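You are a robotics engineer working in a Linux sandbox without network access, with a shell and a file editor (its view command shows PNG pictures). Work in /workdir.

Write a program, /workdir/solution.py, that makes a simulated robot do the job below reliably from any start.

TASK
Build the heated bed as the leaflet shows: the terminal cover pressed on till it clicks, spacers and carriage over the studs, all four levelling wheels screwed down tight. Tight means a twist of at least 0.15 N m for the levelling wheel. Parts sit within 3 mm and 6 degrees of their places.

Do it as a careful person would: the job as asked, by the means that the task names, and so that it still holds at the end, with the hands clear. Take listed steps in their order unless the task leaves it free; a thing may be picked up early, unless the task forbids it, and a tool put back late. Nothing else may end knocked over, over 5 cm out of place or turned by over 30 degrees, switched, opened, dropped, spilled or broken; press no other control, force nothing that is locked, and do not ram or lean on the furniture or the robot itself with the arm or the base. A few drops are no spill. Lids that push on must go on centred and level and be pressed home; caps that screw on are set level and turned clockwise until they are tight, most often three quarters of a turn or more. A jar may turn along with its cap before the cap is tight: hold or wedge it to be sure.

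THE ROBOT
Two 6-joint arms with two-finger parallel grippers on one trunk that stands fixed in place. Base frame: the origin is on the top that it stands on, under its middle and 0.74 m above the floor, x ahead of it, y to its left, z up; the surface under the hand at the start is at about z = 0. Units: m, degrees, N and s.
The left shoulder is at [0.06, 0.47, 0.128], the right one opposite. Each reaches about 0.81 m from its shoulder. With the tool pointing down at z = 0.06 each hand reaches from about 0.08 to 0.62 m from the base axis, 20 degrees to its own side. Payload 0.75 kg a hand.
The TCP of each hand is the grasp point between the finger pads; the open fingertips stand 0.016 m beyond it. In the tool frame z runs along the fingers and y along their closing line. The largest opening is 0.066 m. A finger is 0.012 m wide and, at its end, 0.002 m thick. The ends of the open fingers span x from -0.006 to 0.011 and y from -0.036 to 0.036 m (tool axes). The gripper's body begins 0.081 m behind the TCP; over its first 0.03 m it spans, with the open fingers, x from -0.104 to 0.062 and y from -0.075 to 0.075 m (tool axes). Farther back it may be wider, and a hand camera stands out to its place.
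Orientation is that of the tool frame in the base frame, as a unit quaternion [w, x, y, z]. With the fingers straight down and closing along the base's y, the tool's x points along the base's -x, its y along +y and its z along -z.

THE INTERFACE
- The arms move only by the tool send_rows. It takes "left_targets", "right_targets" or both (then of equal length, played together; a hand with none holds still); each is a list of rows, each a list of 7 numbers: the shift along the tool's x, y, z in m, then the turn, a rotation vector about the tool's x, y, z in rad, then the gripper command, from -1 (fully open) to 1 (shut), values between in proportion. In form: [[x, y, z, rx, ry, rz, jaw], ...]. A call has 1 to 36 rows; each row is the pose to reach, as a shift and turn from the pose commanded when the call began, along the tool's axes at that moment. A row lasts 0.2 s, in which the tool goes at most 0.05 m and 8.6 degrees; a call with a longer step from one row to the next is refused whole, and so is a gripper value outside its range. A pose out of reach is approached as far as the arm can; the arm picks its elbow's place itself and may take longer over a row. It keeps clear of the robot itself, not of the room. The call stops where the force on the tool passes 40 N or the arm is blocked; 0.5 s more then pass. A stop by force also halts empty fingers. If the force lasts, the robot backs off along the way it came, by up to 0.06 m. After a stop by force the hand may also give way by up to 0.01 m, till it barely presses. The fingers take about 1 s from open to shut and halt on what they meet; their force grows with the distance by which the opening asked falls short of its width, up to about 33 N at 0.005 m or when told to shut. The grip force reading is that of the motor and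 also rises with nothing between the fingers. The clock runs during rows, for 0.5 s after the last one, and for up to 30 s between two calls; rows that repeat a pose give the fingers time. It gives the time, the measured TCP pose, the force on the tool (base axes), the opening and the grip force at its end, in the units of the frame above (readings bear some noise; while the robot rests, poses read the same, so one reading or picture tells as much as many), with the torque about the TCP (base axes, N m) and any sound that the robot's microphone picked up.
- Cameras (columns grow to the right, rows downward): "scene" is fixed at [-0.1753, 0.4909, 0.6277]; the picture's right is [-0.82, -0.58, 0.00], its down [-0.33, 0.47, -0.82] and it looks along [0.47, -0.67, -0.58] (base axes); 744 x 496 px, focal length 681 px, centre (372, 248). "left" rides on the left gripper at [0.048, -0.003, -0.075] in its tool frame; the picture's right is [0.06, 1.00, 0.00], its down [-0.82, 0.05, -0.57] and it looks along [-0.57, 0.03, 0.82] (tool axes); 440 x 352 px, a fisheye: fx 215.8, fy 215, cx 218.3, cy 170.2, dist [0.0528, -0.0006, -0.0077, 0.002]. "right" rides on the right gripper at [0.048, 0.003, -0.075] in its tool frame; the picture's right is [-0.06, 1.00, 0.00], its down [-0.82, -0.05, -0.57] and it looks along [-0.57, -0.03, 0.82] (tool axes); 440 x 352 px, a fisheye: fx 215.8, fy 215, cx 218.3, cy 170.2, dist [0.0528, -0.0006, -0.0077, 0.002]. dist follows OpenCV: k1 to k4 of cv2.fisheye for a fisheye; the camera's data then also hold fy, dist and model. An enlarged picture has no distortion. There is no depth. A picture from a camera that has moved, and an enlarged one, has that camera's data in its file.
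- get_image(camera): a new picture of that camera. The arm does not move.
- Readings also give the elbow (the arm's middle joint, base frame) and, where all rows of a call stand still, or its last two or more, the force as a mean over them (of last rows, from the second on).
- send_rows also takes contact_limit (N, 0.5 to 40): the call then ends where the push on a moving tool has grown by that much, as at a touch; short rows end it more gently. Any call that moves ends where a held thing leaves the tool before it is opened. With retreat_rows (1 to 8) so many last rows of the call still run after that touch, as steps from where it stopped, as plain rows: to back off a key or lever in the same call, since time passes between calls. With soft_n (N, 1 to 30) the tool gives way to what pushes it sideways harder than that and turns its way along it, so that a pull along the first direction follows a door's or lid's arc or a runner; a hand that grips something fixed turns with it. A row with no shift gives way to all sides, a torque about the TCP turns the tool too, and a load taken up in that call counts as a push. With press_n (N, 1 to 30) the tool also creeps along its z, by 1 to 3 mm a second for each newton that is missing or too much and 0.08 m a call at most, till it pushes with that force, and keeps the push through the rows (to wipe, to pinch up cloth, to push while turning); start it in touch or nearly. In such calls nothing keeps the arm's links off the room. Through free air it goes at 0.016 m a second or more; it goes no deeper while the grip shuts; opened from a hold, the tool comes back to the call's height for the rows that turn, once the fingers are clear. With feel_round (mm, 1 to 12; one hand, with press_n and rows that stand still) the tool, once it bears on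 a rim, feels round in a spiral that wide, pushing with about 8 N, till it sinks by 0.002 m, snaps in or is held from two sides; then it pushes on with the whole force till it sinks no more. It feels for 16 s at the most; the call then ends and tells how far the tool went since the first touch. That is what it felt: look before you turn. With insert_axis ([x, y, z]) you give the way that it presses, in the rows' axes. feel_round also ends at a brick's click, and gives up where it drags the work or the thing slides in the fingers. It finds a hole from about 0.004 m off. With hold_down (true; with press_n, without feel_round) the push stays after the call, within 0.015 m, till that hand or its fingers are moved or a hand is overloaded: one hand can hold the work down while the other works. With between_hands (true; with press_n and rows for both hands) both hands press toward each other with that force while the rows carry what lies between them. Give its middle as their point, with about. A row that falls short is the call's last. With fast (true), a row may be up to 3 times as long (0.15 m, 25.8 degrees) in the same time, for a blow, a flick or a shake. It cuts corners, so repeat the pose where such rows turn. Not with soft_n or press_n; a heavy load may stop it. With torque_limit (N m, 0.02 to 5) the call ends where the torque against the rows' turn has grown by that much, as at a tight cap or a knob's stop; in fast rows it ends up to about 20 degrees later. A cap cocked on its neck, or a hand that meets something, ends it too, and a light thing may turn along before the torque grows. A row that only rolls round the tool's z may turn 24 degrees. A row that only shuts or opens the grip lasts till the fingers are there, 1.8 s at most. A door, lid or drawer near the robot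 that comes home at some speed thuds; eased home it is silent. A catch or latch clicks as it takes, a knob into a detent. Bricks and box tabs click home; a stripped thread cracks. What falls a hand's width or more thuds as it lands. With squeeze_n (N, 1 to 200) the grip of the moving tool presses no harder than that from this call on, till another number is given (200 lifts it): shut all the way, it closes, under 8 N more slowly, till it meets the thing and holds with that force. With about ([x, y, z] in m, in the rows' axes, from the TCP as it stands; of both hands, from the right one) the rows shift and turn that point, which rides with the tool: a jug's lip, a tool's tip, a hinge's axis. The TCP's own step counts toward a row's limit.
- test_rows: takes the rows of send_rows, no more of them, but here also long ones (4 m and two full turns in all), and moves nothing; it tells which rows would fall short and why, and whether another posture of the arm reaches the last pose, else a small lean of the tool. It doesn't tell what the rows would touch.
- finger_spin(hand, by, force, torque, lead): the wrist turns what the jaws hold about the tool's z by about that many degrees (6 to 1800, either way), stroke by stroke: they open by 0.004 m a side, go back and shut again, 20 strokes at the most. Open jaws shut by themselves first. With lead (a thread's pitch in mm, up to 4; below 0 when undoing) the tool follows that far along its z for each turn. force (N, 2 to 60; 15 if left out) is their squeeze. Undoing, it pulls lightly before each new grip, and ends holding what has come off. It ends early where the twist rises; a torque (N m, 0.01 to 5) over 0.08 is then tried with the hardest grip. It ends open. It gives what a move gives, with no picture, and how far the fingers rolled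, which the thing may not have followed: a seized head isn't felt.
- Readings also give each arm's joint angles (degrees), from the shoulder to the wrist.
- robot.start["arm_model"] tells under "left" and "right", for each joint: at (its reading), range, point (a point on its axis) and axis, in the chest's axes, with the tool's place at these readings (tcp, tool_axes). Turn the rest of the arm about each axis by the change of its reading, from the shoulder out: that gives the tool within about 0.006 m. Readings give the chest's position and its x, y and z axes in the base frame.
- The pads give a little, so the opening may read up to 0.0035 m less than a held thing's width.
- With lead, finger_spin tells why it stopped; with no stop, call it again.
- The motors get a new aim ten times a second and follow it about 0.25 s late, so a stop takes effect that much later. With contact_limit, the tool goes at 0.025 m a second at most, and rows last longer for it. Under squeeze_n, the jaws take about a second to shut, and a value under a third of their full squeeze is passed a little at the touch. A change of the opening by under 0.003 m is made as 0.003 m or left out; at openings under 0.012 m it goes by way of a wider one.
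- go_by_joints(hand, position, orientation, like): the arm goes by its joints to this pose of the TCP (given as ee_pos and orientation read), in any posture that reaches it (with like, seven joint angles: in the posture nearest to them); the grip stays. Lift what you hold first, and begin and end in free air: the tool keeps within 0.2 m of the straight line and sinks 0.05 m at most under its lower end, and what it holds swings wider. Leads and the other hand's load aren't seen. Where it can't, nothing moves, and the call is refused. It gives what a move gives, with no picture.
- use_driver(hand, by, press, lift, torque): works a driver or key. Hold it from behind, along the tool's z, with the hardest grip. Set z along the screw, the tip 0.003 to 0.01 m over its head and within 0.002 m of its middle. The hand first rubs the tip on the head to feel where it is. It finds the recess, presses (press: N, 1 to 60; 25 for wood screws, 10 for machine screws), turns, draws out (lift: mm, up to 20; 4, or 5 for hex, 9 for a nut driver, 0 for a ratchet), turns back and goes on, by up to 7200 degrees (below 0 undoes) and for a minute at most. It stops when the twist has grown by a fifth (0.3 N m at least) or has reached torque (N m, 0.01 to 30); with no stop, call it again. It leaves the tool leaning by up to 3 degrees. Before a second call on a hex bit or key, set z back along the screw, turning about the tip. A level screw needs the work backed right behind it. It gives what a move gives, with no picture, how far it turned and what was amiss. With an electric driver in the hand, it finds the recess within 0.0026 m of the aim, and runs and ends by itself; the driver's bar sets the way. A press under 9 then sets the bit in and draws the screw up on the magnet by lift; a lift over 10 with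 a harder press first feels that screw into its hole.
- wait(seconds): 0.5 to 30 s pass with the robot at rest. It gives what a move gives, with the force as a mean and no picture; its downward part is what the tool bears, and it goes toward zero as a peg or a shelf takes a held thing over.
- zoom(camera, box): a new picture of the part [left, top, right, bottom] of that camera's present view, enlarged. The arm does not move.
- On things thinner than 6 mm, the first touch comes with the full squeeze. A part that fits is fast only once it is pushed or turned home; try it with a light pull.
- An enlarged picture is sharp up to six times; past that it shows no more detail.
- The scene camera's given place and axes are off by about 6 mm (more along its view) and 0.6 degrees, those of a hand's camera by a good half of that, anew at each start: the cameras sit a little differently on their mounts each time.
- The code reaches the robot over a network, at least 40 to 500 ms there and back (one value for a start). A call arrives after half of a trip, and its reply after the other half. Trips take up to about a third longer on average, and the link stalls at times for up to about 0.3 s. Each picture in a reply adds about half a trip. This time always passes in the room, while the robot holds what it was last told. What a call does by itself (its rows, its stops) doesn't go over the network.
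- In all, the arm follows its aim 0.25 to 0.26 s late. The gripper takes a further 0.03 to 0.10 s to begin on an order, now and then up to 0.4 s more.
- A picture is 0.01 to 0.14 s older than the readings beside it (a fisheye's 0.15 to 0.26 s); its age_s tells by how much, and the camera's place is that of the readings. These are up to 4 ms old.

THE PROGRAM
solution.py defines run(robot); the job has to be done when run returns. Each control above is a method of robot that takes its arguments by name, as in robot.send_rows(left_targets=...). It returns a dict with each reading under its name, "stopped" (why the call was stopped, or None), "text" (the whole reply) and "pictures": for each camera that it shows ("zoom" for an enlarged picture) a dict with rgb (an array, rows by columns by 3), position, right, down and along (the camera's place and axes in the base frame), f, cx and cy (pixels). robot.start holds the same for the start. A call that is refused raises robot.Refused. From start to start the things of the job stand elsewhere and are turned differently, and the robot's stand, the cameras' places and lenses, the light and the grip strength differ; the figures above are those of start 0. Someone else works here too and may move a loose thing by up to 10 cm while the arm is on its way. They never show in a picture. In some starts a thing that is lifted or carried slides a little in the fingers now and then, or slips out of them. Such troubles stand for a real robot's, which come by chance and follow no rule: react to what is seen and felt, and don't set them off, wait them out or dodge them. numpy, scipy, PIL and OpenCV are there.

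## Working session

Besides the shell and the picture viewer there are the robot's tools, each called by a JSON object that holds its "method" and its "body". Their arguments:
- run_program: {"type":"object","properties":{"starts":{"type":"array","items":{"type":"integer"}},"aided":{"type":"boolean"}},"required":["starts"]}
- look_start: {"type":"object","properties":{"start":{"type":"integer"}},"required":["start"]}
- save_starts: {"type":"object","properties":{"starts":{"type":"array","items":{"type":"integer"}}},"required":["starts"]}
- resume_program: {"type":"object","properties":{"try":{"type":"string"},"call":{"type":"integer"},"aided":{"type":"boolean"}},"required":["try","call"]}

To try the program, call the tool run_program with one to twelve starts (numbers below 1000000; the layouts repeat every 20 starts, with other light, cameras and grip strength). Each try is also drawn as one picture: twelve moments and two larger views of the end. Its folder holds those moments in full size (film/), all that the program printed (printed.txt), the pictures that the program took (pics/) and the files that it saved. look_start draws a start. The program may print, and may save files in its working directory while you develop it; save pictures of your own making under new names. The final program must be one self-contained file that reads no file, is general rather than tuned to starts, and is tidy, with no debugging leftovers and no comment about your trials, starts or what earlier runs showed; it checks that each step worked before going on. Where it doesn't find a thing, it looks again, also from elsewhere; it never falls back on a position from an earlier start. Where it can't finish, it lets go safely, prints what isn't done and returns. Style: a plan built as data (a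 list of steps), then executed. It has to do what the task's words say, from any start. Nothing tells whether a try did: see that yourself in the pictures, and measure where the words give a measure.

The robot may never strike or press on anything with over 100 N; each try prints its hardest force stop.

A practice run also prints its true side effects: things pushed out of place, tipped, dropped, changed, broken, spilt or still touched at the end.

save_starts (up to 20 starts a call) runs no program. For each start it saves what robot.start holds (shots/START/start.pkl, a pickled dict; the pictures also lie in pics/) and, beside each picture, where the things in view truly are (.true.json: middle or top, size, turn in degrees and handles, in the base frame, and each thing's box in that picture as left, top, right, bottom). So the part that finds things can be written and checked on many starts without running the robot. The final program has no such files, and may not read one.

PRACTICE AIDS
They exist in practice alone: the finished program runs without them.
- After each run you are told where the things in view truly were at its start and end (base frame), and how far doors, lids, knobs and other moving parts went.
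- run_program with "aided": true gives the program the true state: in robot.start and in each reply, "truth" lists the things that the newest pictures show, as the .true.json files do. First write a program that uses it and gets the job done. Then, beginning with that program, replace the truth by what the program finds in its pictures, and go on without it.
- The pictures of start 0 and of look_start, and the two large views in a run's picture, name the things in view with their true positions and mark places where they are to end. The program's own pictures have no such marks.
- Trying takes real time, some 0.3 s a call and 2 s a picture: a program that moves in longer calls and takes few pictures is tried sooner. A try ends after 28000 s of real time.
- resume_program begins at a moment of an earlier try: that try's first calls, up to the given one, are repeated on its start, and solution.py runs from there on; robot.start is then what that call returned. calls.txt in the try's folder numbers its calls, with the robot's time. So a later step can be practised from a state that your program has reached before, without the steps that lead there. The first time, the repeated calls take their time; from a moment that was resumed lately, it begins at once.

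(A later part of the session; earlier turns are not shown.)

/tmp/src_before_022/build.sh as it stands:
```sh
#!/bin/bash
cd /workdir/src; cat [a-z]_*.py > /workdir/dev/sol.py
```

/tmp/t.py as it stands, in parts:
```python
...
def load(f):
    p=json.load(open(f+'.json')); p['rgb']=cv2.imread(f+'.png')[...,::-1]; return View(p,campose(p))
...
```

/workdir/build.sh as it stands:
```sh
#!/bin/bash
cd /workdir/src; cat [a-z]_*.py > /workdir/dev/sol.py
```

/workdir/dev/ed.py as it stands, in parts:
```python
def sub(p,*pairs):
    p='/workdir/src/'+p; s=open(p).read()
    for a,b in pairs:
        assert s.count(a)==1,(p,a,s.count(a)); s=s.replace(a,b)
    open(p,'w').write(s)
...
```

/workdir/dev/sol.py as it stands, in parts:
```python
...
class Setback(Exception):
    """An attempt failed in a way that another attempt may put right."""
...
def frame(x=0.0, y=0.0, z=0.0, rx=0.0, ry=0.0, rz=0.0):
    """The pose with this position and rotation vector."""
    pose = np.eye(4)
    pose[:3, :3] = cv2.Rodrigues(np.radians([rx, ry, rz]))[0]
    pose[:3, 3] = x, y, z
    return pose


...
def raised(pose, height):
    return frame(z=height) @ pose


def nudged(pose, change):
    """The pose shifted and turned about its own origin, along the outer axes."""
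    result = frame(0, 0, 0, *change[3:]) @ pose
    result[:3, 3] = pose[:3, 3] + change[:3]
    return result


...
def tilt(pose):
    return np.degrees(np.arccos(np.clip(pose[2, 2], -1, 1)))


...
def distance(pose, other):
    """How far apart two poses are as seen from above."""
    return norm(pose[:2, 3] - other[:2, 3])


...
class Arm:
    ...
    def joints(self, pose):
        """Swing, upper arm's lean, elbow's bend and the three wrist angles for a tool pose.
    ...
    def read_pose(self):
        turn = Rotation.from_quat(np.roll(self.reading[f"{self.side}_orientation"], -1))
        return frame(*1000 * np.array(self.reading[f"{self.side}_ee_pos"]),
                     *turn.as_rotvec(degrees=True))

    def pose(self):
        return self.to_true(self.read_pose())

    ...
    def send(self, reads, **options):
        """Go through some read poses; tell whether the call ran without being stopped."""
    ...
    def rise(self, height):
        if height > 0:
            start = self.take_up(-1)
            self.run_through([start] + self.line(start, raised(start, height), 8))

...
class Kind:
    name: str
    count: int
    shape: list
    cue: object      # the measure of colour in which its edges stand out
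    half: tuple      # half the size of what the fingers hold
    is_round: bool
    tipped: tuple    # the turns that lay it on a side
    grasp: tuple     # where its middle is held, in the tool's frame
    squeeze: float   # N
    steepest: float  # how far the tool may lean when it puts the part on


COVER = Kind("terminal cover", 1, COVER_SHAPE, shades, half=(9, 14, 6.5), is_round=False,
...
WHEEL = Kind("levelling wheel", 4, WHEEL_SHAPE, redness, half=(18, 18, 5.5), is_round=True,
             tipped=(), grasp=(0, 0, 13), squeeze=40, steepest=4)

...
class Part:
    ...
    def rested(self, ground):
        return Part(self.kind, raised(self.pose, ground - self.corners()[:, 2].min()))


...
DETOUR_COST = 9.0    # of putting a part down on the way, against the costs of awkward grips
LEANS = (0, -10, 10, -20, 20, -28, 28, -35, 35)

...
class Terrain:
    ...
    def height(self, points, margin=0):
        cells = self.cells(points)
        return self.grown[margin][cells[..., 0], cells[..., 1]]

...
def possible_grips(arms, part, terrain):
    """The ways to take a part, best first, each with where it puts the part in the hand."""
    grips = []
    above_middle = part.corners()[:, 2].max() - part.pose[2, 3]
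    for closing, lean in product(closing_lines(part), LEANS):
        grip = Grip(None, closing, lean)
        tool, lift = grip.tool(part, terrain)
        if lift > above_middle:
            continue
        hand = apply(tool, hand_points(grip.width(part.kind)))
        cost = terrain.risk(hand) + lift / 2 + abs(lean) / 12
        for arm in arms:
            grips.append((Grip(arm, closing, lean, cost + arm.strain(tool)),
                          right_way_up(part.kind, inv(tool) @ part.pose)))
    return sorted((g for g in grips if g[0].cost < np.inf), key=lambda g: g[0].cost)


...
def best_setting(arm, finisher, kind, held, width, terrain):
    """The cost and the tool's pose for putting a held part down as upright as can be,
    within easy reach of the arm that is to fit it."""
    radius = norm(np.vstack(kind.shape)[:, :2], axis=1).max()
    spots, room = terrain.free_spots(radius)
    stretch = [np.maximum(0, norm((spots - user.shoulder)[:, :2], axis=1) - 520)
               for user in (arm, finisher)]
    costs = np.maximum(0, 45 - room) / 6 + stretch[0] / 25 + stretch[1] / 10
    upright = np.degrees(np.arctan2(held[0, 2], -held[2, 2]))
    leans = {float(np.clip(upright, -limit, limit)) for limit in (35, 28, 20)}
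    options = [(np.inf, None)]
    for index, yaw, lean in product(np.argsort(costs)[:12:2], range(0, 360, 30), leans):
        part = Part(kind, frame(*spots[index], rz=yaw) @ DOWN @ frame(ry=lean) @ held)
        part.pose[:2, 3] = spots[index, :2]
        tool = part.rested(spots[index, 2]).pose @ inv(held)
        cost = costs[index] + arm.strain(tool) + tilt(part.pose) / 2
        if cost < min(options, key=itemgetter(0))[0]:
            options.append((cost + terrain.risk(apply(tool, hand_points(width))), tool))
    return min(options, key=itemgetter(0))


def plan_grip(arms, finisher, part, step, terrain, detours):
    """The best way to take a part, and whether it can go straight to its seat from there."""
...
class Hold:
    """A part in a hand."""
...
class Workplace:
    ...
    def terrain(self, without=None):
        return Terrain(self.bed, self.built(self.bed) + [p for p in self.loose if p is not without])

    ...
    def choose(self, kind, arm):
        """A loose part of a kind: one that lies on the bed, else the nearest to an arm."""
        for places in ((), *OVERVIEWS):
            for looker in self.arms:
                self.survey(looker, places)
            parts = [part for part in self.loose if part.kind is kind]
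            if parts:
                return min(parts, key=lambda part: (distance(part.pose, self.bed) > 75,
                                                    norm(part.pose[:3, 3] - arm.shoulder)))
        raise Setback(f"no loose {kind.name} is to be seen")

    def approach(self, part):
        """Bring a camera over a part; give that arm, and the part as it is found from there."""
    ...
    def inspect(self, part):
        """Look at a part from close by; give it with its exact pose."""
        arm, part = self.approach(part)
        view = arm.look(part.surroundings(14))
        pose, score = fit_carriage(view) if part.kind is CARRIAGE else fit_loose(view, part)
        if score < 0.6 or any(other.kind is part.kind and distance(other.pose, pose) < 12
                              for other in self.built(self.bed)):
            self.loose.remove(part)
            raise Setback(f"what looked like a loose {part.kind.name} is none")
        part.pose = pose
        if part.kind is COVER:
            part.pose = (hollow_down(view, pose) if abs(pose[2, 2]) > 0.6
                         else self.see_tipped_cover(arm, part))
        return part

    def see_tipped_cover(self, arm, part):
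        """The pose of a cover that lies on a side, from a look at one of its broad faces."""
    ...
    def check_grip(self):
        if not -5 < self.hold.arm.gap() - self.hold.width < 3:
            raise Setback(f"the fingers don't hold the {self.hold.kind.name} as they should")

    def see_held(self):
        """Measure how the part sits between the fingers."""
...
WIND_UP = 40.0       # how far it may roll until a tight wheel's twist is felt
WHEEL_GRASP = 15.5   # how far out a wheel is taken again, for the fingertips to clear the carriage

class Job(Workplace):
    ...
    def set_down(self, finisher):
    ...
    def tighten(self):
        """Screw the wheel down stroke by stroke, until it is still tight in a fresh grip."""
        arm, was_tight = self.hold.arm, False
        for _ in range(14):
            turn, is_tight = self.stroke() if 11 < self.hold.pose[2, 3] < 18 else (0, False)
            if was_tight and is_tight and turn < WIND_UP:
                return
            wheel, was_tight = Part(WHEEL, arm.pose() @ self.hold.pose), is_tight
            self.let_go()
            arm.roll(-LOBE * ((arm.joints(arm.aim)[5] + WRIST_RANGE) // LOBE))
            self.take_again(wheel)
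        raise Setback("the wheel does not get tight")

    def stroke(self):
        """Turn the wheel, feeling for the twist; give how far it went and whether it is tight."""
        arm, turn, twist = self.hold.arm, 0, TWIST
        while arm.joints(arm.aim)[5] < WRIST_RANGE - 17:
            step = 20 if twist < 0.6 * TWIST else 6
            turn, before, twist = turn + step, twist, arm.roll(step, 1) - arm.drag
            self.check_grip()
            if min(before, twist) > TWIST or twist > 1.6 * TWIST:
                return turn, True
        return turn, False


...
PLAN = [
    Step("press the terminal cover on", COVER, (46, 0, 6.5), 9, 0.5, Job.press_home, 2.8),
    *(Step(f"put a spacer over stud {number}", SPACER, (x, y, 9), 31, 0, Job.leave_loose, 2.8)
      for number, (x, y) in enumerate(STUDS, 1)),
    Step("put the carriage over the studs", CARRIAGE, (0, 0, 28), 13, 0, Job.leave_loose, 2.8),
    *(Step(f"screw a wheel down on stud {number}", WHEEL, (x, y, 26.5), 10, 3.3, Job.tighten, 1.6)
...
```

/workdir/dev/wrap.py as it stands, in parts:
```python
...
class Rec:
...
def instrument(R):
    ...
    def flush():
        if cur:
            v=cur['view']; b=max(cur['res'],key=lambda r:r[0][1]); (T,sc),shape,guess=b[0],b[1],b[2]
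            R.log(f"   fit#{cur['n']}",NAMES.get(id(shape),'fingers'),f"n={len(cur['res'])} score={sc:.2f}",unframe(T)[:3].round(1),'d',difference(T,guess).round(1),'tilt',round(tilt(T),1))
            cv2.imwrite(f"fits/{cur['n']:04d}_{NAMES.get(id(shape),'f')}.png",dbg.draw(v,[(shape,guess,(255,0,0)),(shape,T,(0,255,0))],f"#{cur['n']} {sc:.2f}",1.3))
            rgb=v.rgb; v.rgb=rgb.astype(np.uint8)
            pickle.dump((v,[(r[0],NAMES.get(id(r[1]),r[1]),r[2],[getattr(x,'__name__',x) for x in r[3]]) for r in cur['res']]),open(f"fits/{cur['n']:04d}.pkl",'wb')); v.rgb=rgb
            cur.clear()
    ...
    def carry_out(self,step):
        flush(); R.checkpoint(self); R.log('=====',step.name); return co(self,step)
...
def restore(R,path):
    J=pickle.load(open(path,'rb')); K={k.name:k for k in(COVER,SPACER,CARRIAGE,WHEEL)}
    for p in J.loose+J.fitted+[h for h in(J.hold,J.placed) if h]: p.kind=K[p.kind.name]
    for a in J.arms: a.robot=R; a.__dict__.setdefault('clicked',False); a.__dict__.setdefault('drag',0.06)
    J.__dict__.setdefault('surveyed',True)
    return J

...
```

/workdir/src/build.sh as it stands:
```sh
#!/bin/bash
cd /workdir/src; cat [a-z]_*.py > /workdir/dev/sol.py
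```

```bash
cd /workdir && python3 - <<'EOF'
import json,glob,collections
for d in sorted(glob.glob('shots/*'),key=lambda s:int(s.split('/')[-1])):
    seen={}
    for f in glob.glob(d+'/pics/*.true.json'):
        j=json.load(open(f)); j=j if isinstance(j,list) else j.get('things',j)
        for t in j:
            if t['name'] in('levelling wheel','silicone spacer','terminal cover','bed carriage') and t.get('tilt',0)>5:
                seen[(t['name'],tuple(t['centre']))]=t['tilt']
    if seen: print(d,[(k[0].split()[-1],v) for k,v in seen.items()])
EOF
grep -n "left the tool" runs/*/log.txt | grep -v SAY | cut -c1-200
n=$(grep -n "left the tool" runs/027_start32/log.txt | head -1 | cut -d: -f1); sed -n "$((n-22)),$((n+3))p" runs/027_start32/log.txt | sed 's/  */ /g' | cut -c1-150
```

```text
shots/0 [('spacer', 90)]
shots/8 [('cover', 90)]
shots/11 [('spacer', 90)]
shots/13 [('cover', 29)]
shots/14 [('cover', 43)]
shots/15 [('spacer', 90)]
shots/16 [('spacer', 90)]
shots/17 [('spacer', 90)]
shots/19 [('cover', 90)]
runs/016_start3/log.txt:102:#285 t=481 send_rows R5 torque_limit=0.25 [373.7 -98.9  55.6] F [-0.3 -1.1  0.1] Tz -0.06 gap 0.0 25.1 stopped in row 4 (right hand): the held thing left the tool; the comm
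runs/016_start3/log.txt:103:roll 1600 q6 64.8 aim 64.8 [373.7 -98.9  55.6] F [-0.3, -1.1, 0.1] T -0.06 gap 0.0 stopped in row 4 (right hand): the held thing left the tool; the commanded pose is now th
runs/019_start0/log.txt:80:#288 t=604 send_rows R34 torque_limit=0.2 [367.8 -98.   50.7] F [0.8 2.3 1.2] Tz -0.07 gap 0.0 25.8 stopped in row 25 (right hand): the held thing left the tool; the command
runs/021_start2/log.txt:1167:#800 t=1210 send_rows R2 [333.1  26.4  51.7] F [-3.5 -7.1 -1.5] Tz -0.05 gap 0.0 20.5 stopped in row 2 (right hand): the held thing left the tool; the commanded pose is no
runs/027_start32/log.txt:569:#351 t=694 send_rows R4 [ 329.7 -104.    57.1] F [-0.1  1.6  1.7] Tz -0.06 gap 0.0 2.2 stopped in row 3 (right hand): the held thing left the tool; the commanded pose is n
#338 get_image camera=left
 = survey ('ca', 413, 137) ('wh', 317, -258) ('wh', 461, -173) ('wh', 411, -284) ('sp', 340, -98)
> inspect spacer
#339 t=668 send_rows L16 [271.9 364.1 250.3] F [ 3.3 -3.1 3.1] Tz 0.06 gap 66.0 0.1
#340 t=672 send_rows R18 [ 338.6 -113.7 101.9] F [-4.6 -6.5 -1.1] Tz -0.05 gap 66.0 0.0
#341 get_image camera=right
#342 zoom camera=right box=[188, 69, 272, 157]
 fit#342 spacer n=36 score=0.81 [ 334.9 -101.2 25.4] d [ 0. 0.6 1.3 -36.6 14.2 -5. ] tilt 128.9
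 = plan right lean -10 cost 13.3 direct False closing [-0.97 0.24 0. ] 0.8s
> pick_up spacer right 
#343 t=680 send_rows R10 [ 329.6 -103.7 90.1] F [4.2 6.7 0.1] Tz -0.05 gap 30.2 0.2
#344 t=682 send_rows R8 [ 328.8 -102.5 70.2] F [0.6 1.2 2.5] Tz -0.03 gap 30.2 0.1
 = settle 1 [-0.4 2.7 2.6 0.4 0. 0.1]
#345 zoom camera=right box=[164, 57, 247, 148]
 fit#345 spacer n=2 score=0.73 [ 334.9 -100.8 26.5] d [ 0. 0.4 1. 0.3 -0. 0.1] tilt 128.6
#346 t=685 send_rows R8 [ 328.4 -106.5 57.9] F [-0.2 0.5 1.6] Tz 0.03 gap 30.2 0.2
#347 t=687 send_rows R8 [ 330.4 -105.5 59.2] F [1. 1.2 2.5] Tz 0.03 gap 30.2 0.0
#348 t=690 send_rows R8 [ 329. -104.7 59. ] F [0.4 0.9 2.8] Tz -0.08 gap 30.2 0.0
 = settle 3 [-0.2 0.2 0.3 -0.2 0.2 -0.1]
#349 t=691 send_rows R4 [ 329.2 -105. 49.5] F [0.8 1.8 2.8] Tz -0.01 gap 30.2 0.0
 = lower 1.6 F 2.8
#350 t=693 send_rows R3 squeeze_n=12 [ 328.9 -104.9 48. ] F [-1.2 -1.4 -0.7] Tz -0.03 gap 15.8 0.1
#351 t=694 send_rows R4 [ 329.7 -104. 57.1] F [-0.1 1.6 1.7] Tz -0.06 gap 0.0 2.2 stopped in row 3 (right hand): the held thing left the tool; the com
** SAY put a spacer over stud 4: stopped in row 3 (right hand): the held thing left the tool; the commanded pose is now the measured one
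#352 t=699 send_rows R21 [288.9 -80.3 241. ] F [-4.8 -9. -4.9] Tz 0.1 gap 0.0 1.8
#353 t=701 send_rows R3 [286.7 -78.3 248.9] F [-4.8 -9.8 -5.7] Tz 0.08 gap 0.0 1.6
```

```bash
cd /workdir && cp dev/sol.py dev/sol_before_flip.py && cp -r src src_before_flip && cat dev/ed.py && PYTHONPATH=dev python3 - <<'EOF'
from ed import *
sub('src/e_parts.py',
("""    steepest: float  # how far the tool may lean when it puts the part on
""","""    steepest: float  # how far the tool may lean when it puts the part on
    flattest: float = 35.0   # and how far when it takes the part or puts it down
"""),
("""             tipped=(), grasp=(0, 0, 13), squeeze=40, steepest=4)""",
 """             tipped=(frame(ry=90),), grasp=(0, 0, 13), squeeze=40, steepest=4, flattest=42)"""))
sub('src/f_plan.py',
("LEANS = (0, -10, 10, -20, 20, -28, 28, -35, 35)","LEANS = (0, -10, 10, -20, 20, -28, 28, -35, 35, -42, 42)"),
("        if lift > above_middle:","        if lift > above_middle or abs(lean) > part.kind.flattest:"),
("    leans = {float(np.clip(upright, -limit, limit)) for limit in (35, 28, 20)}",
 "    leans = {np.clip(upright, -limit, limit) for limit in LEANS if 20 <= limit <= kind.flattest}"))
sub('src/g_workplace.py',
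('''        """A loose part of a kind: one that lies on the bed, else the nearest to an arm."""''',
 '''        """A loose part of a kind: one being turned over, one on the bed, or else the nearest."""'''),
("""                return min(parts, key=lambda part: (distance(part.pose, self.bed) > 75,
""","""                return min(parts, key=lambda part: (tilt(part.pose) < 80,
                                                    distance(part.pose, self.bed) > 75,
"""),
("""        arm, part = self.approach(part)
        view""","""        last_axis = part.pose[:3, 2]
        arm, part = self.approach(part)
        view"""),
("""                         else self.see_tipped_cover(arm, part))
""","""                         else self.see_tipped_cover(arm, part))
        elif part.kind is WHEEL and pose[:3, 2] @ last_axis < 0:   # its faces look alike
            part.pose = pose @ frame(rx=180)
"""))
sub('src/h_job.py',
("""WHEEL_GRASP =""","""THREAD_TURN = 3000.0   # a wheel that is still loose after this has not taken the thread
WHEEL_GRASP ="""),
("""        arm, was_tight = self.hold.arm, False
""","""        arm, was_tight, total = self.hold.arm, False, 0
"""),
("""                return
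            wheel, was_tight""","""                return
            total = 0 if is_tight else total + turn
            if total > THREAD_TURN:
                self.take_off()
                raise Setback("the wheel finds no thread, so it has to be turned over")
            wheel, was_tight"""),
("""    def stroke(self):""","""    def take_off(self):
        \"\"\"Lift the held wheel off its stud and put it down, as one that is upside down.\"\"\"
        self.hold.arm.rise(20)
        self.check_grip()
        self.hold.pose, self.placed = self.hold.pose @ frame(rx=180), None
        self.set_down(self.hold.arm)

    def stroke(self):"""))
EOF
./build.sh; awk 'length>100' dev/sol.py
cat > /tmp/t.py <<'EOF'
import sys; sys.path.insert(0,'/workdir/dev')
from wrap import *
J=restore(None,'/workdir/runs/027_start30/ck/657.pkl')
J.loose=[p for p in J.loose if p.pose[0,3]>400]
arm=J.arms[0]; step=PLAN[7]
held=frame(0,0,15)
for k in range(4):
    c,tool=best_setting(arm,arm,WHEEL,held,36,J.terrain())
    P=tool@held; print('set',round(c,1),P[:3,3].round(),'tilt',round(tilt(P)),'joints',arm.joints(tool).round())
    # settle
    t=tilt(P); ax=np.cross((0,0,1),P[:3,2]); ax/=norm(ax)+1e-9
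    tt=0 if t<73 else 180 if t>107 else 90
    P=nudged(P,np.r_[0,0,0,ax*(tt-t)]); part=Part(WHEEL,P); ter=J.terrain(); part=part.rested(ter.height(P[:3,3]))
    g,d=plan_grip(J.arms,arm,part,step,ter,k); arm=g.arm; tool,lift=g.tool(part,ter)
    held=inv(tool)@part.pose; print('pick',arm.side,g.lean,round(g.cost,1),d,'lift',round(lift,1),arm.joints(tool).round())
    if d: break
EOF
python3 /tmp/t.py
```

```text
def sub(p,*pairs):
    p='/workdir/src/'+p; s=open(p).read()
    for a,b in pairs:
        assert s.count(a)==1,(p,a,s.count(a)); s=s.replace(a,b)
    open(p,'w').write(s)
def between(p,a,b,new):
    """replace from the start of a up to the start of b"""
    p='/workdir/src/'+p; s=open(p).read(); assert s.count(a)==1,(a,s.count(a)); i=s.index(a); j=s.index(b,i+1) if b else len(s)
    open(p,'w').write(s[:i]+new+s[j:])
set 72.6 [ 130. -200.   15.] tilt 145 joints [80. 34. 96. -6. 85. -8.]
pick right 35 2.9 False lift 0 [75. 35. 96.  0. 84.  0.]
set 56.9 [130. -80.  18.] tilt 110 joints [ 88.  17. 122. -61.  18.  84.]
pick left 35 4.1 False lift 0 [-70.  61.  48. -36.  77. -75.]
set 56.5 [142. -32.  19.] tilt 110 joints [-70.  36.  91. -46.  38.  83.]
pick right 35 3.3 False lift 0 [ 72.  61.  48.  16. 103.  26.]
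set 56.9 [130. -80.  18.] tilt 110 joints [ 88.  17. 122. -61.  18.  84.]
pick left 35 4.1 False lift 0 [-70.  61.  48. -36.  77. -75.]Traceback (most recent call last):
  File "<stdin>", line 2, in <module>
  File "/workdir/dev/ed.py", line 2, in sub
    p='/workdir/src/'+p; s=open(p).read()
                           ~~~~^^^
FileNotFoundError: [Errno 2] No such file or directory: '/workdir/src/src/e_parts.py'
```

```bash
cd /workdir && PYTHONPATH=dev python3 - <<'EOF'
from ed import *
sub('e_parts.py',
("""    steepest: float  # how far the tool may lean when it puts the part on
""","""    steepest: float  # how far the tool may lean when it puts the part on
    flattest: float = 35.0   # and how far when it takes the part or puts it down
"""),
("""             tipped=(), grasp=(0, 0, 13), squeeze=40, steepest=4)""",
 """             tipped=(frame(ry=90),), grasp=(0, 0, 13), squeeze=40, steepest=4, flattest=42)"""))
sub('f_plan.py',
("LEANS = (0, -10, 10, -20, 20, -28, 28, -35, 35)","LEANS = (0, -10, 10, -20, 20, -28, 28, -35, 35, -42, 42)"),
("        if lift > above_middle:","        if lift > above_middle or abs(lean) > part.kind.flattest:"),
("    leans = {float(np.clip(upright, -limit, limit)) for limit in (35, 28, 20)}",
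 "    leans = {np.clip(upright, -limit, limit) for limit in LEANS if 20 <= limit <= kind.flattest}"))
sub('g_workplace.py',
('''        """A loose part of a kind: one that lies on the bed, else the nearest to an arm."""''',
 '''        """A loose part of a kind: one being turned over, one on the bed, or else the nearest."""'''),
("""                return min(parts, key=lambda part: (distance(part.pose, self.bed) > 75,
""","""                return min(parts, key=lambda part: (tilt(part.pose) < 80,
                                                    distance(part.pose, self.bed) > 75,
"""),
("""        arm, part = self.approach(part)
        view""","""        last_axis = part.pose[:3, 2]
        arm, part = self.approach(part)
        view"""),
("""                         else self.see_tipped_cover(arm, part))
""","""                         else self.see_tipped_cover(arm, part))
        elif part.kind is WHEEL and pose[:3, 2] @ last_axis < 0:   # its faces look alike
            part.pose = pose @ frame(rx=180)
"""))
sub('h_job.py',
("""WHEEL_GRASP =""","""THREAD_TURN = 3000.0   # a wheel that is still loose after this has not taken the thread
WHEEL_GRASP ="""),
("""        arm, was_tight = self.hold.arm, False
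""","""        arm, was_tight, total = self.hold.arm, False, 0
"""),
("""                return
            wheel, was_tight""","""                return
            total = 0 if is_tight else total + turn
            if total > THREAD_TURN:
                self.take_off()
                raise Setback("the wheel finds no thread, so it has to be turned over")
            wheel, was_tight"""),
("""    def stroke(self):""","""    def take_off(self):
        \"\"\"Lift the held wheel off its stud and put it down, as one that is upside down.\"\"\"
        self.hold.arm.rise(20)
        self.check_grip()
        self.hold.pose, self.placed = self.hold.pose @ frame(rx=180), None
        self.set_down(self.hold.arm)

    def stroke(self):"""))
EOF
./build.sh; awk 'length>100' dev/sol.py; python3 /tmp/t.py; for r in runs/02[2-7]_*/log.txt; do sed -n '/===== screw/,$p' $r | awk '/=====/{if(t)printf "%d ",t; t=0} /= stroke/{t+=$3} END{printf "%d | ", t}'; done
```

```text
set 69.2 [ 130. -200.   16.] tilt 138 joints [80. 38. 92. -6. 92. -7.]
pick right 42 3.7 False lift 0 [80. 40. 92. -6. 90. -7.]
set 50.0 [130. -80.  18.] tilt 96 joints [  75.   57.   56.   10.  108. -166.]
pick right -35 4.8 False lift 0 [ 88.  17. 122. -61.  18.  84.]
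set 6.7 [ 130. -200.    9.] tilt 13 joints [80. 39. 92. -6. 90. -7.]
pick right 0 0.0 True lift 0 [ 75.  12. 122.  -0.  46. -15.]
1498 1474 1474 1480 | 1492 1474 1488 1480 | 1474 1474 1480 1480 | 1486 1474 1480 1474 | 1474 1474 1486 1480 | 1480 1468 1474 1474 | 1468 1474 1474 1474 | 1474 1468 1474 1468 | 1480 1474 1474 1474 | 1474 1482 1474 1492 | 0 | 1474 1468 1480 1474 | 1468 1468 1474 1474 | 0 | 0 | 1474 38016 | 1474 1468 1468 1468 | 
```

```bash
cd /workdir && sed -i 's/THREAD_TURN = 3000.0/THREAD_TURN = 2500.0/' src/h_job.py && ./build.sh && cat > solution.py <<'EOF'
import sys; sys.path.insert(0,'/workdir/dev')
from wrap import *
def run(robot):
    R=Rec(robot); instrument(R); R.n=697
    J=restore(R,'/workdir/runs/027_start30/ck/657.pkl')
    for a in J.arms: a.reading=robot.start
    arm=J.arms[0]; arm.aim=arm.read_pose(); arm.opening=0
    J.arms[1].aim=J.arms[1].read_pose()
    arm.send([raised(arm.aim,-3)],contact_limit=0.5)
    J.loose=[p for p in J.loose if p.pose[0,3]>400]
    J.hold=Hold(arm,WHEEL,frame(1.3,0,13,rx=180),36); J.see_held()
    sol.ATTEMPTS=5
    print(J.carry_out(PLAN[7])); R.flush()
    print([(t['centre'],t['tilt']) for t in (R.truth or []) if 'wheel' in str(t)])
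EOF
```

```text
(no output)
```

{"method": "resume_program", "body": {"try": "027_start30", "call": 697, "aided": true}}

```text
start 30: the program ran to its end; ended at 1927 s after 473 calls; force stops 0; side effects: none; picture: runs/029_start30/film.png
truly, at the start (base frame, m): silicone spacer middle [0.314, 0.192, 0.019], turned 171.0 degrees; silicone spacer middle [0.21, 0.108, 0.009], turned 159.0 degrees; silicone spacer middle [0.217, -0.063, 0.009], turned 128.0 degrees; silicone spacer middle [0.274, 0.082, 0.019], turned 12.0 degrees; bed carriage middle [0.367, 0.101, 0.019], turned -9.0 degrees; terminal cover middle [0.24, -0.218, 0.017], turned -11.0 degrees; levelling wheel middle [0.337, -0.171, 0.016], turned -16.0 degrees; levelling wheel middle [0.318, -0.28, 0.016], turned -67.0 degrees; levelling wheel middle [0.415, -0.2, 0.016], turned -44.0 degrees; levelling wheel middle [0.454, -0.113, 0.016], turned 132.0 degrees; heated bed middle [0.35, -0.06, 0.027], turned -90.0 degrees; bed kit board middle [0.35, -0.06, 0.008], turned -90.0 degrees; heated bed leaflet middle [0.603, -0.128, 0.133], turned -92.0 degrees; teal t-shirt middle [0.365, 0.423, 0.039], its own corners (two of the hem, then the upper outer ends) [[0.361, 0.343, 0.006], [0.342, 0.419, 0.005], [0.464, 0.44, 0.005], [0.292, 0.363, 0.007]], the middle of its top edge [0.418, 0.514, 0.005], 17% lying open; washing tub middle [0.375, 0.415, 0.03], turned 0.0 degrees; folded teal t-shirt middle [0.322, -0.5, 0.052], turned -90.0 degrees
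truly, at the end (base frame, m): silicone spacer middle [0.393, -0.107, 0.023], turned 26.0 degrees; silicone spacer middle [0.313, -0.011, 0.023], turned -52.0 degrees; silicone spacer middle [0.393, -0.012, 0.023], turned -176.0 degrees; silicone spacer middle [0.313, -0.106, 0.023], turned -165.0 degrees; bed carriage middle [0.353, -0.059, 0.04], turned -90.0 degrees; terminal cover middle [0.399, -0.059, 0.02], turned 90.0 degrees; levelling wheel middle [0.313, -0.107, 0.04], turned 107.0 degrees; levelling wheel middle [0.393, -0.011, 0.04], turned -149.0 degrees; levelling wheel middle [0.417, -0.199, 0.016], turned -44.0 degrees; levelling wheel middle [0.456, -0.112, 0.016], turned 132.0 degrees; heated bed middle [0.353, -0.059, 0.027], turned -90.0 degrees; bed kit board middle [0.352, -0.059, 0.008], turned -90.0 degrees; teal t-shirt middle [0.365, 0.423, 0.039], its own corners (two of the hem, then the upper outer ends) [[0.361, 0.343, 0.006], [0.342, 0.419, 0.005], [0.464, 0.44, 0.005], [0.292, 0.363, 0.007]], the middle of its top edge [0.418, 0.514, 0.005], 17% lying open; washing tub middle [0.375, 0.415, 0.03], turned 0.0 degrees; heated bed leaflet middle [0.603, -0.128, 0.133], turned -92.0 degrees; folded teal t-shirt middle [0.322, -0.5, 0.052], turned -90.0 degrees
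screw a wheel down on stud 2: the wheel finds no thread, so it has to be turned over
True
[([0.313, -0.107, 0.04], 0), ([0.393, -0.011, 0.04], 0), ([0.417, -0.199, 0.016], 0), ([0.456, -0.112, 0.016], 0)]
```

```bash
cd /workdir && sed -n '/SAY/,$p' runs/029_start30/log.txt | grep -v '^#' | sed 's/  */ /g; s/\[ /[/g' | cut -c1-140 | sed -n 1,62p; grep -c . runs/029_start30/log.txt; grep "heard\|stopped" runs/029_start30/log.txt | cut -c1-200; ls runs/029_start30/fits/*wheel.png | sed 's/.*\///' | tr '\n' ' '
```

```text
** SAY screw a wheel down on stud 2: the wheel finds no thread, so it has to be turned over
> inspect levelling wheel
 fit#966 wheel n=36 score=0.89 [131.9 -196.1 5. ] d [-0.2 0.5 -1.6 0. 0. -8. ] tilt 0.0
 = plan right lean 42 cost 3.9 direct False closing [-0.93 -0.37 -0. ] 1.1s
> pick_up levelling wheel right 
 = settle 1 [0.4 0.6 -0.2 -0.3 -0. 0.1]
 fit#969 wheel n=2 score=0.74 [132.2 -196.2 5.8] d [0.2 -0.1 0.8 0.3 -0.2 0.3] tilt 179.6
 = settle 3 [-0.7 0.1 -0.4 -0.1 0.1 -0.1]
 = lower 0.3 F 2.5
 fit#976 wheel n=13 score=0.76 [0.3 -0. 13.3] d [0.2 -0. -0.2 -0.1 0.2 -0.2] tilt 42.0
 = see_held [0.3 -0. 13.3] axis [-0.67 -0. 0.74] gap 35.0
> set_down right
 = settle 1 [0.1 1.2 -0.1 0.5 -0.1 0.4]
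 = lower 1.6 F 5.1
> let_go
> inspect levelling wheel
 fit#987 wheel n=18 score=0.99 [131. -77.7 17.7] d [-1.8 -4.9 11.1 0.1 0. -20.5] tilt 89.9
 = plan right lean -35 cost 4.8 direct False closing [-0.86 0.51 0. ] 1.0s
> pick_up levelling wheel right 
 = settle 1 [3.8 -2.4 -1.1 -0.4 -0.7 -0.9]
 fit#991 wheel n=2 score=0.93 [130.3 -77.5 17.6] d [-0.7 0.2 -0.1 0.1 0.3 -0. ] tilt 90.0
 = settle 3 [-0.4 0.2 0.1 0.1 0.3 0. ]
 = lower -0.6 F 3.3
 fit#998 wheel n=1 score=0.90 [-1.3 -0.1 12.4] d [-1. -0.1 -0.1 0.9 -0.1 -0.7] tilt 124.9
 = see_held [-1.3 -0.1 12.4] axis [0.82 -0.01 -0.57] gap 34.2
> set_down right
 = settle 1 [-5.6 3.8 -1.3 1.2 1.7 -0.5]
 = lower 2.8 F 9.3
> let_go
> inspect levelling wheel
 fit#1008 wheel n=36 score=0.86 [127. -197. 4.9] d [-0.3 0.3 -1.7 0.1 -0. 0. ] tilt 0.1
 = plan right lean 0 cost 0.0 direct True closing [-0.71 -0.71 -0. ] 0.7s
> pick_up levelling wheel right 
 = settle 1 [0.7 -1.8 -0.1 -0.1 -0.5 0.3]
 fit#1011 wheel n=2 score=0.88 [127.2 -197. 5.3] d [0.3 -0. 0.3 0. 0. 0.2] tilt 0.1
 = settle 1 [0.2 0.6 -0. -0. 0.1 0.1]
 = lower 0.1 F 2.2
 fit#1016 wheel n=1 score=0.90 [-0.2 -0.1 12.5] d [-0.2 -0.1 -0.6 0. -0. 0. ] tilt 179.9
 = see_held [-0.2 -0.1 12.5] axis [0. 0. -1.] gap 34.2
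> line_up levelling wheel
 = settle 1 [-1.3 0.9 1.7 0.3 0.4 0.4]
 fit#1020 wheel n=1 score=0.89 [-0.1 -0.1 12.5] d [0. -0. -0. 0.3 -0. 0.1] tilt 179.6
 = see_held [-0.1 -0.1 12.5] axis [0. 0.01 -1. ] gap 34.2
 fit#1021 mat n=3 score=1.00 [352.9 -54.1 13.6] d [0. -0. -0. 0. -0. 0.] tilt 0.1
 = settle 4 [-0.1 0.4 0.5 -0.2 0.1 -0.1]
 fit#1026 wheel n=1 score=0.88 [-0.1 -0.1 12.5] d [0. -0. -0. 0.1 0. -0. ] tilt 179.5
 = see_held [-0.1 -0.1 12.5] axis [0. 0.01 -1. ] gap 34.2
 fit#1027 mat n=3 score=1.00 [353.1 -54.1 14.2] d [0.1 -0. 1.2 0.1 -0. 0. ] tilt 0.2
 = lower 1.5 F 9.8
 = lower 1.7 F 10.5
> stroke
 = stroke 306 False
> let_go
> take_again levelling wheel
 = settle 1 [-0.1 0.5 0.3 0.3 -0.1 0.3]
 fit#1051 wheel n=2 score=0.89 [313.3 -101.8 42.2] d [0.5 -0.4 -0.1 -0.1 -0.1 0.1] tilt 0.3
 = settle 1 [-0.5 -0. -1.3 -0. -0. -0.2]
 = lower 0.8 F 2.4
 fit#1055 wheel n=1 score=0.88 [0.9 -0.2 15.7] d [0.1 -0.2 -0.6 0. 0.2 -0. ] tilt 179.5
 = see_held [0.9 -0.2 15.7] axis [-0. 0.01 -1. ] gap 34.2
> stroke
 = stroke 306 False
696
#698 t=1239 send_rows R1 contact_limit=0.5 [ 359.5 -144.2   50.1] F [0.6 0.5 0.3] Tz 0.02 gap 34.2 33.3 stopped in row 1 (right hand): the force on the tool changed by as much as was asked; the comman
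0699_wheel.png 0709_wheel.png 0712_wheel.png 0717_wheel.png 0721_wheel.png 0724_wheel.png 0749_wheel.png 0754_wheel.png 0776_wheel.png 0780_wheel.png 0802_wheel.png 0806_wheel.png 0827_wheel.png 0833_wheel.png 0855_wheel.png 0860_wheel.png 0882_wheel.png 0886_wheel.png 0907_wheel.png 0911_wheel.png 0933_wheel.png 0939_wheel.png 0966_wheel.png 0969_wheel.png 0976_wheel.png 0987_wheel.png 0991_wheel.png 0998_wheel.png 1008_wheel.png 1011_wheel.png 1016_wheel.png 1020_wheel.png 1026_wheel.png 1051_wheel.png 1055_wheel.png 1077_wheel.png 1082_wheel.png 1104_wheel.png 1112_wheel.png 1133_wheel.png 1137_wheel.png 1158_wheel.png 1162_wheel.png 1170_wheel.png 
```

```bash
cd /workdir && cp dev/sol.py solution.py && cp dev/sol.py dev/candidate_030.py && python3 -c "import ast,sys; ast.parse(open('solution.py').read())" && (python3 -m pyflakes solution.py 2>/dev/null || echo "no pyflakes") ; grep -n "open(\|truth\|pickle\|import os\|sys\." solution.py; awk 'length>100' solution.py; md5sum solution.py
```

```text
no pyflakes
443a4530b9c6de328a929cb1224be8b7  solution.py
```

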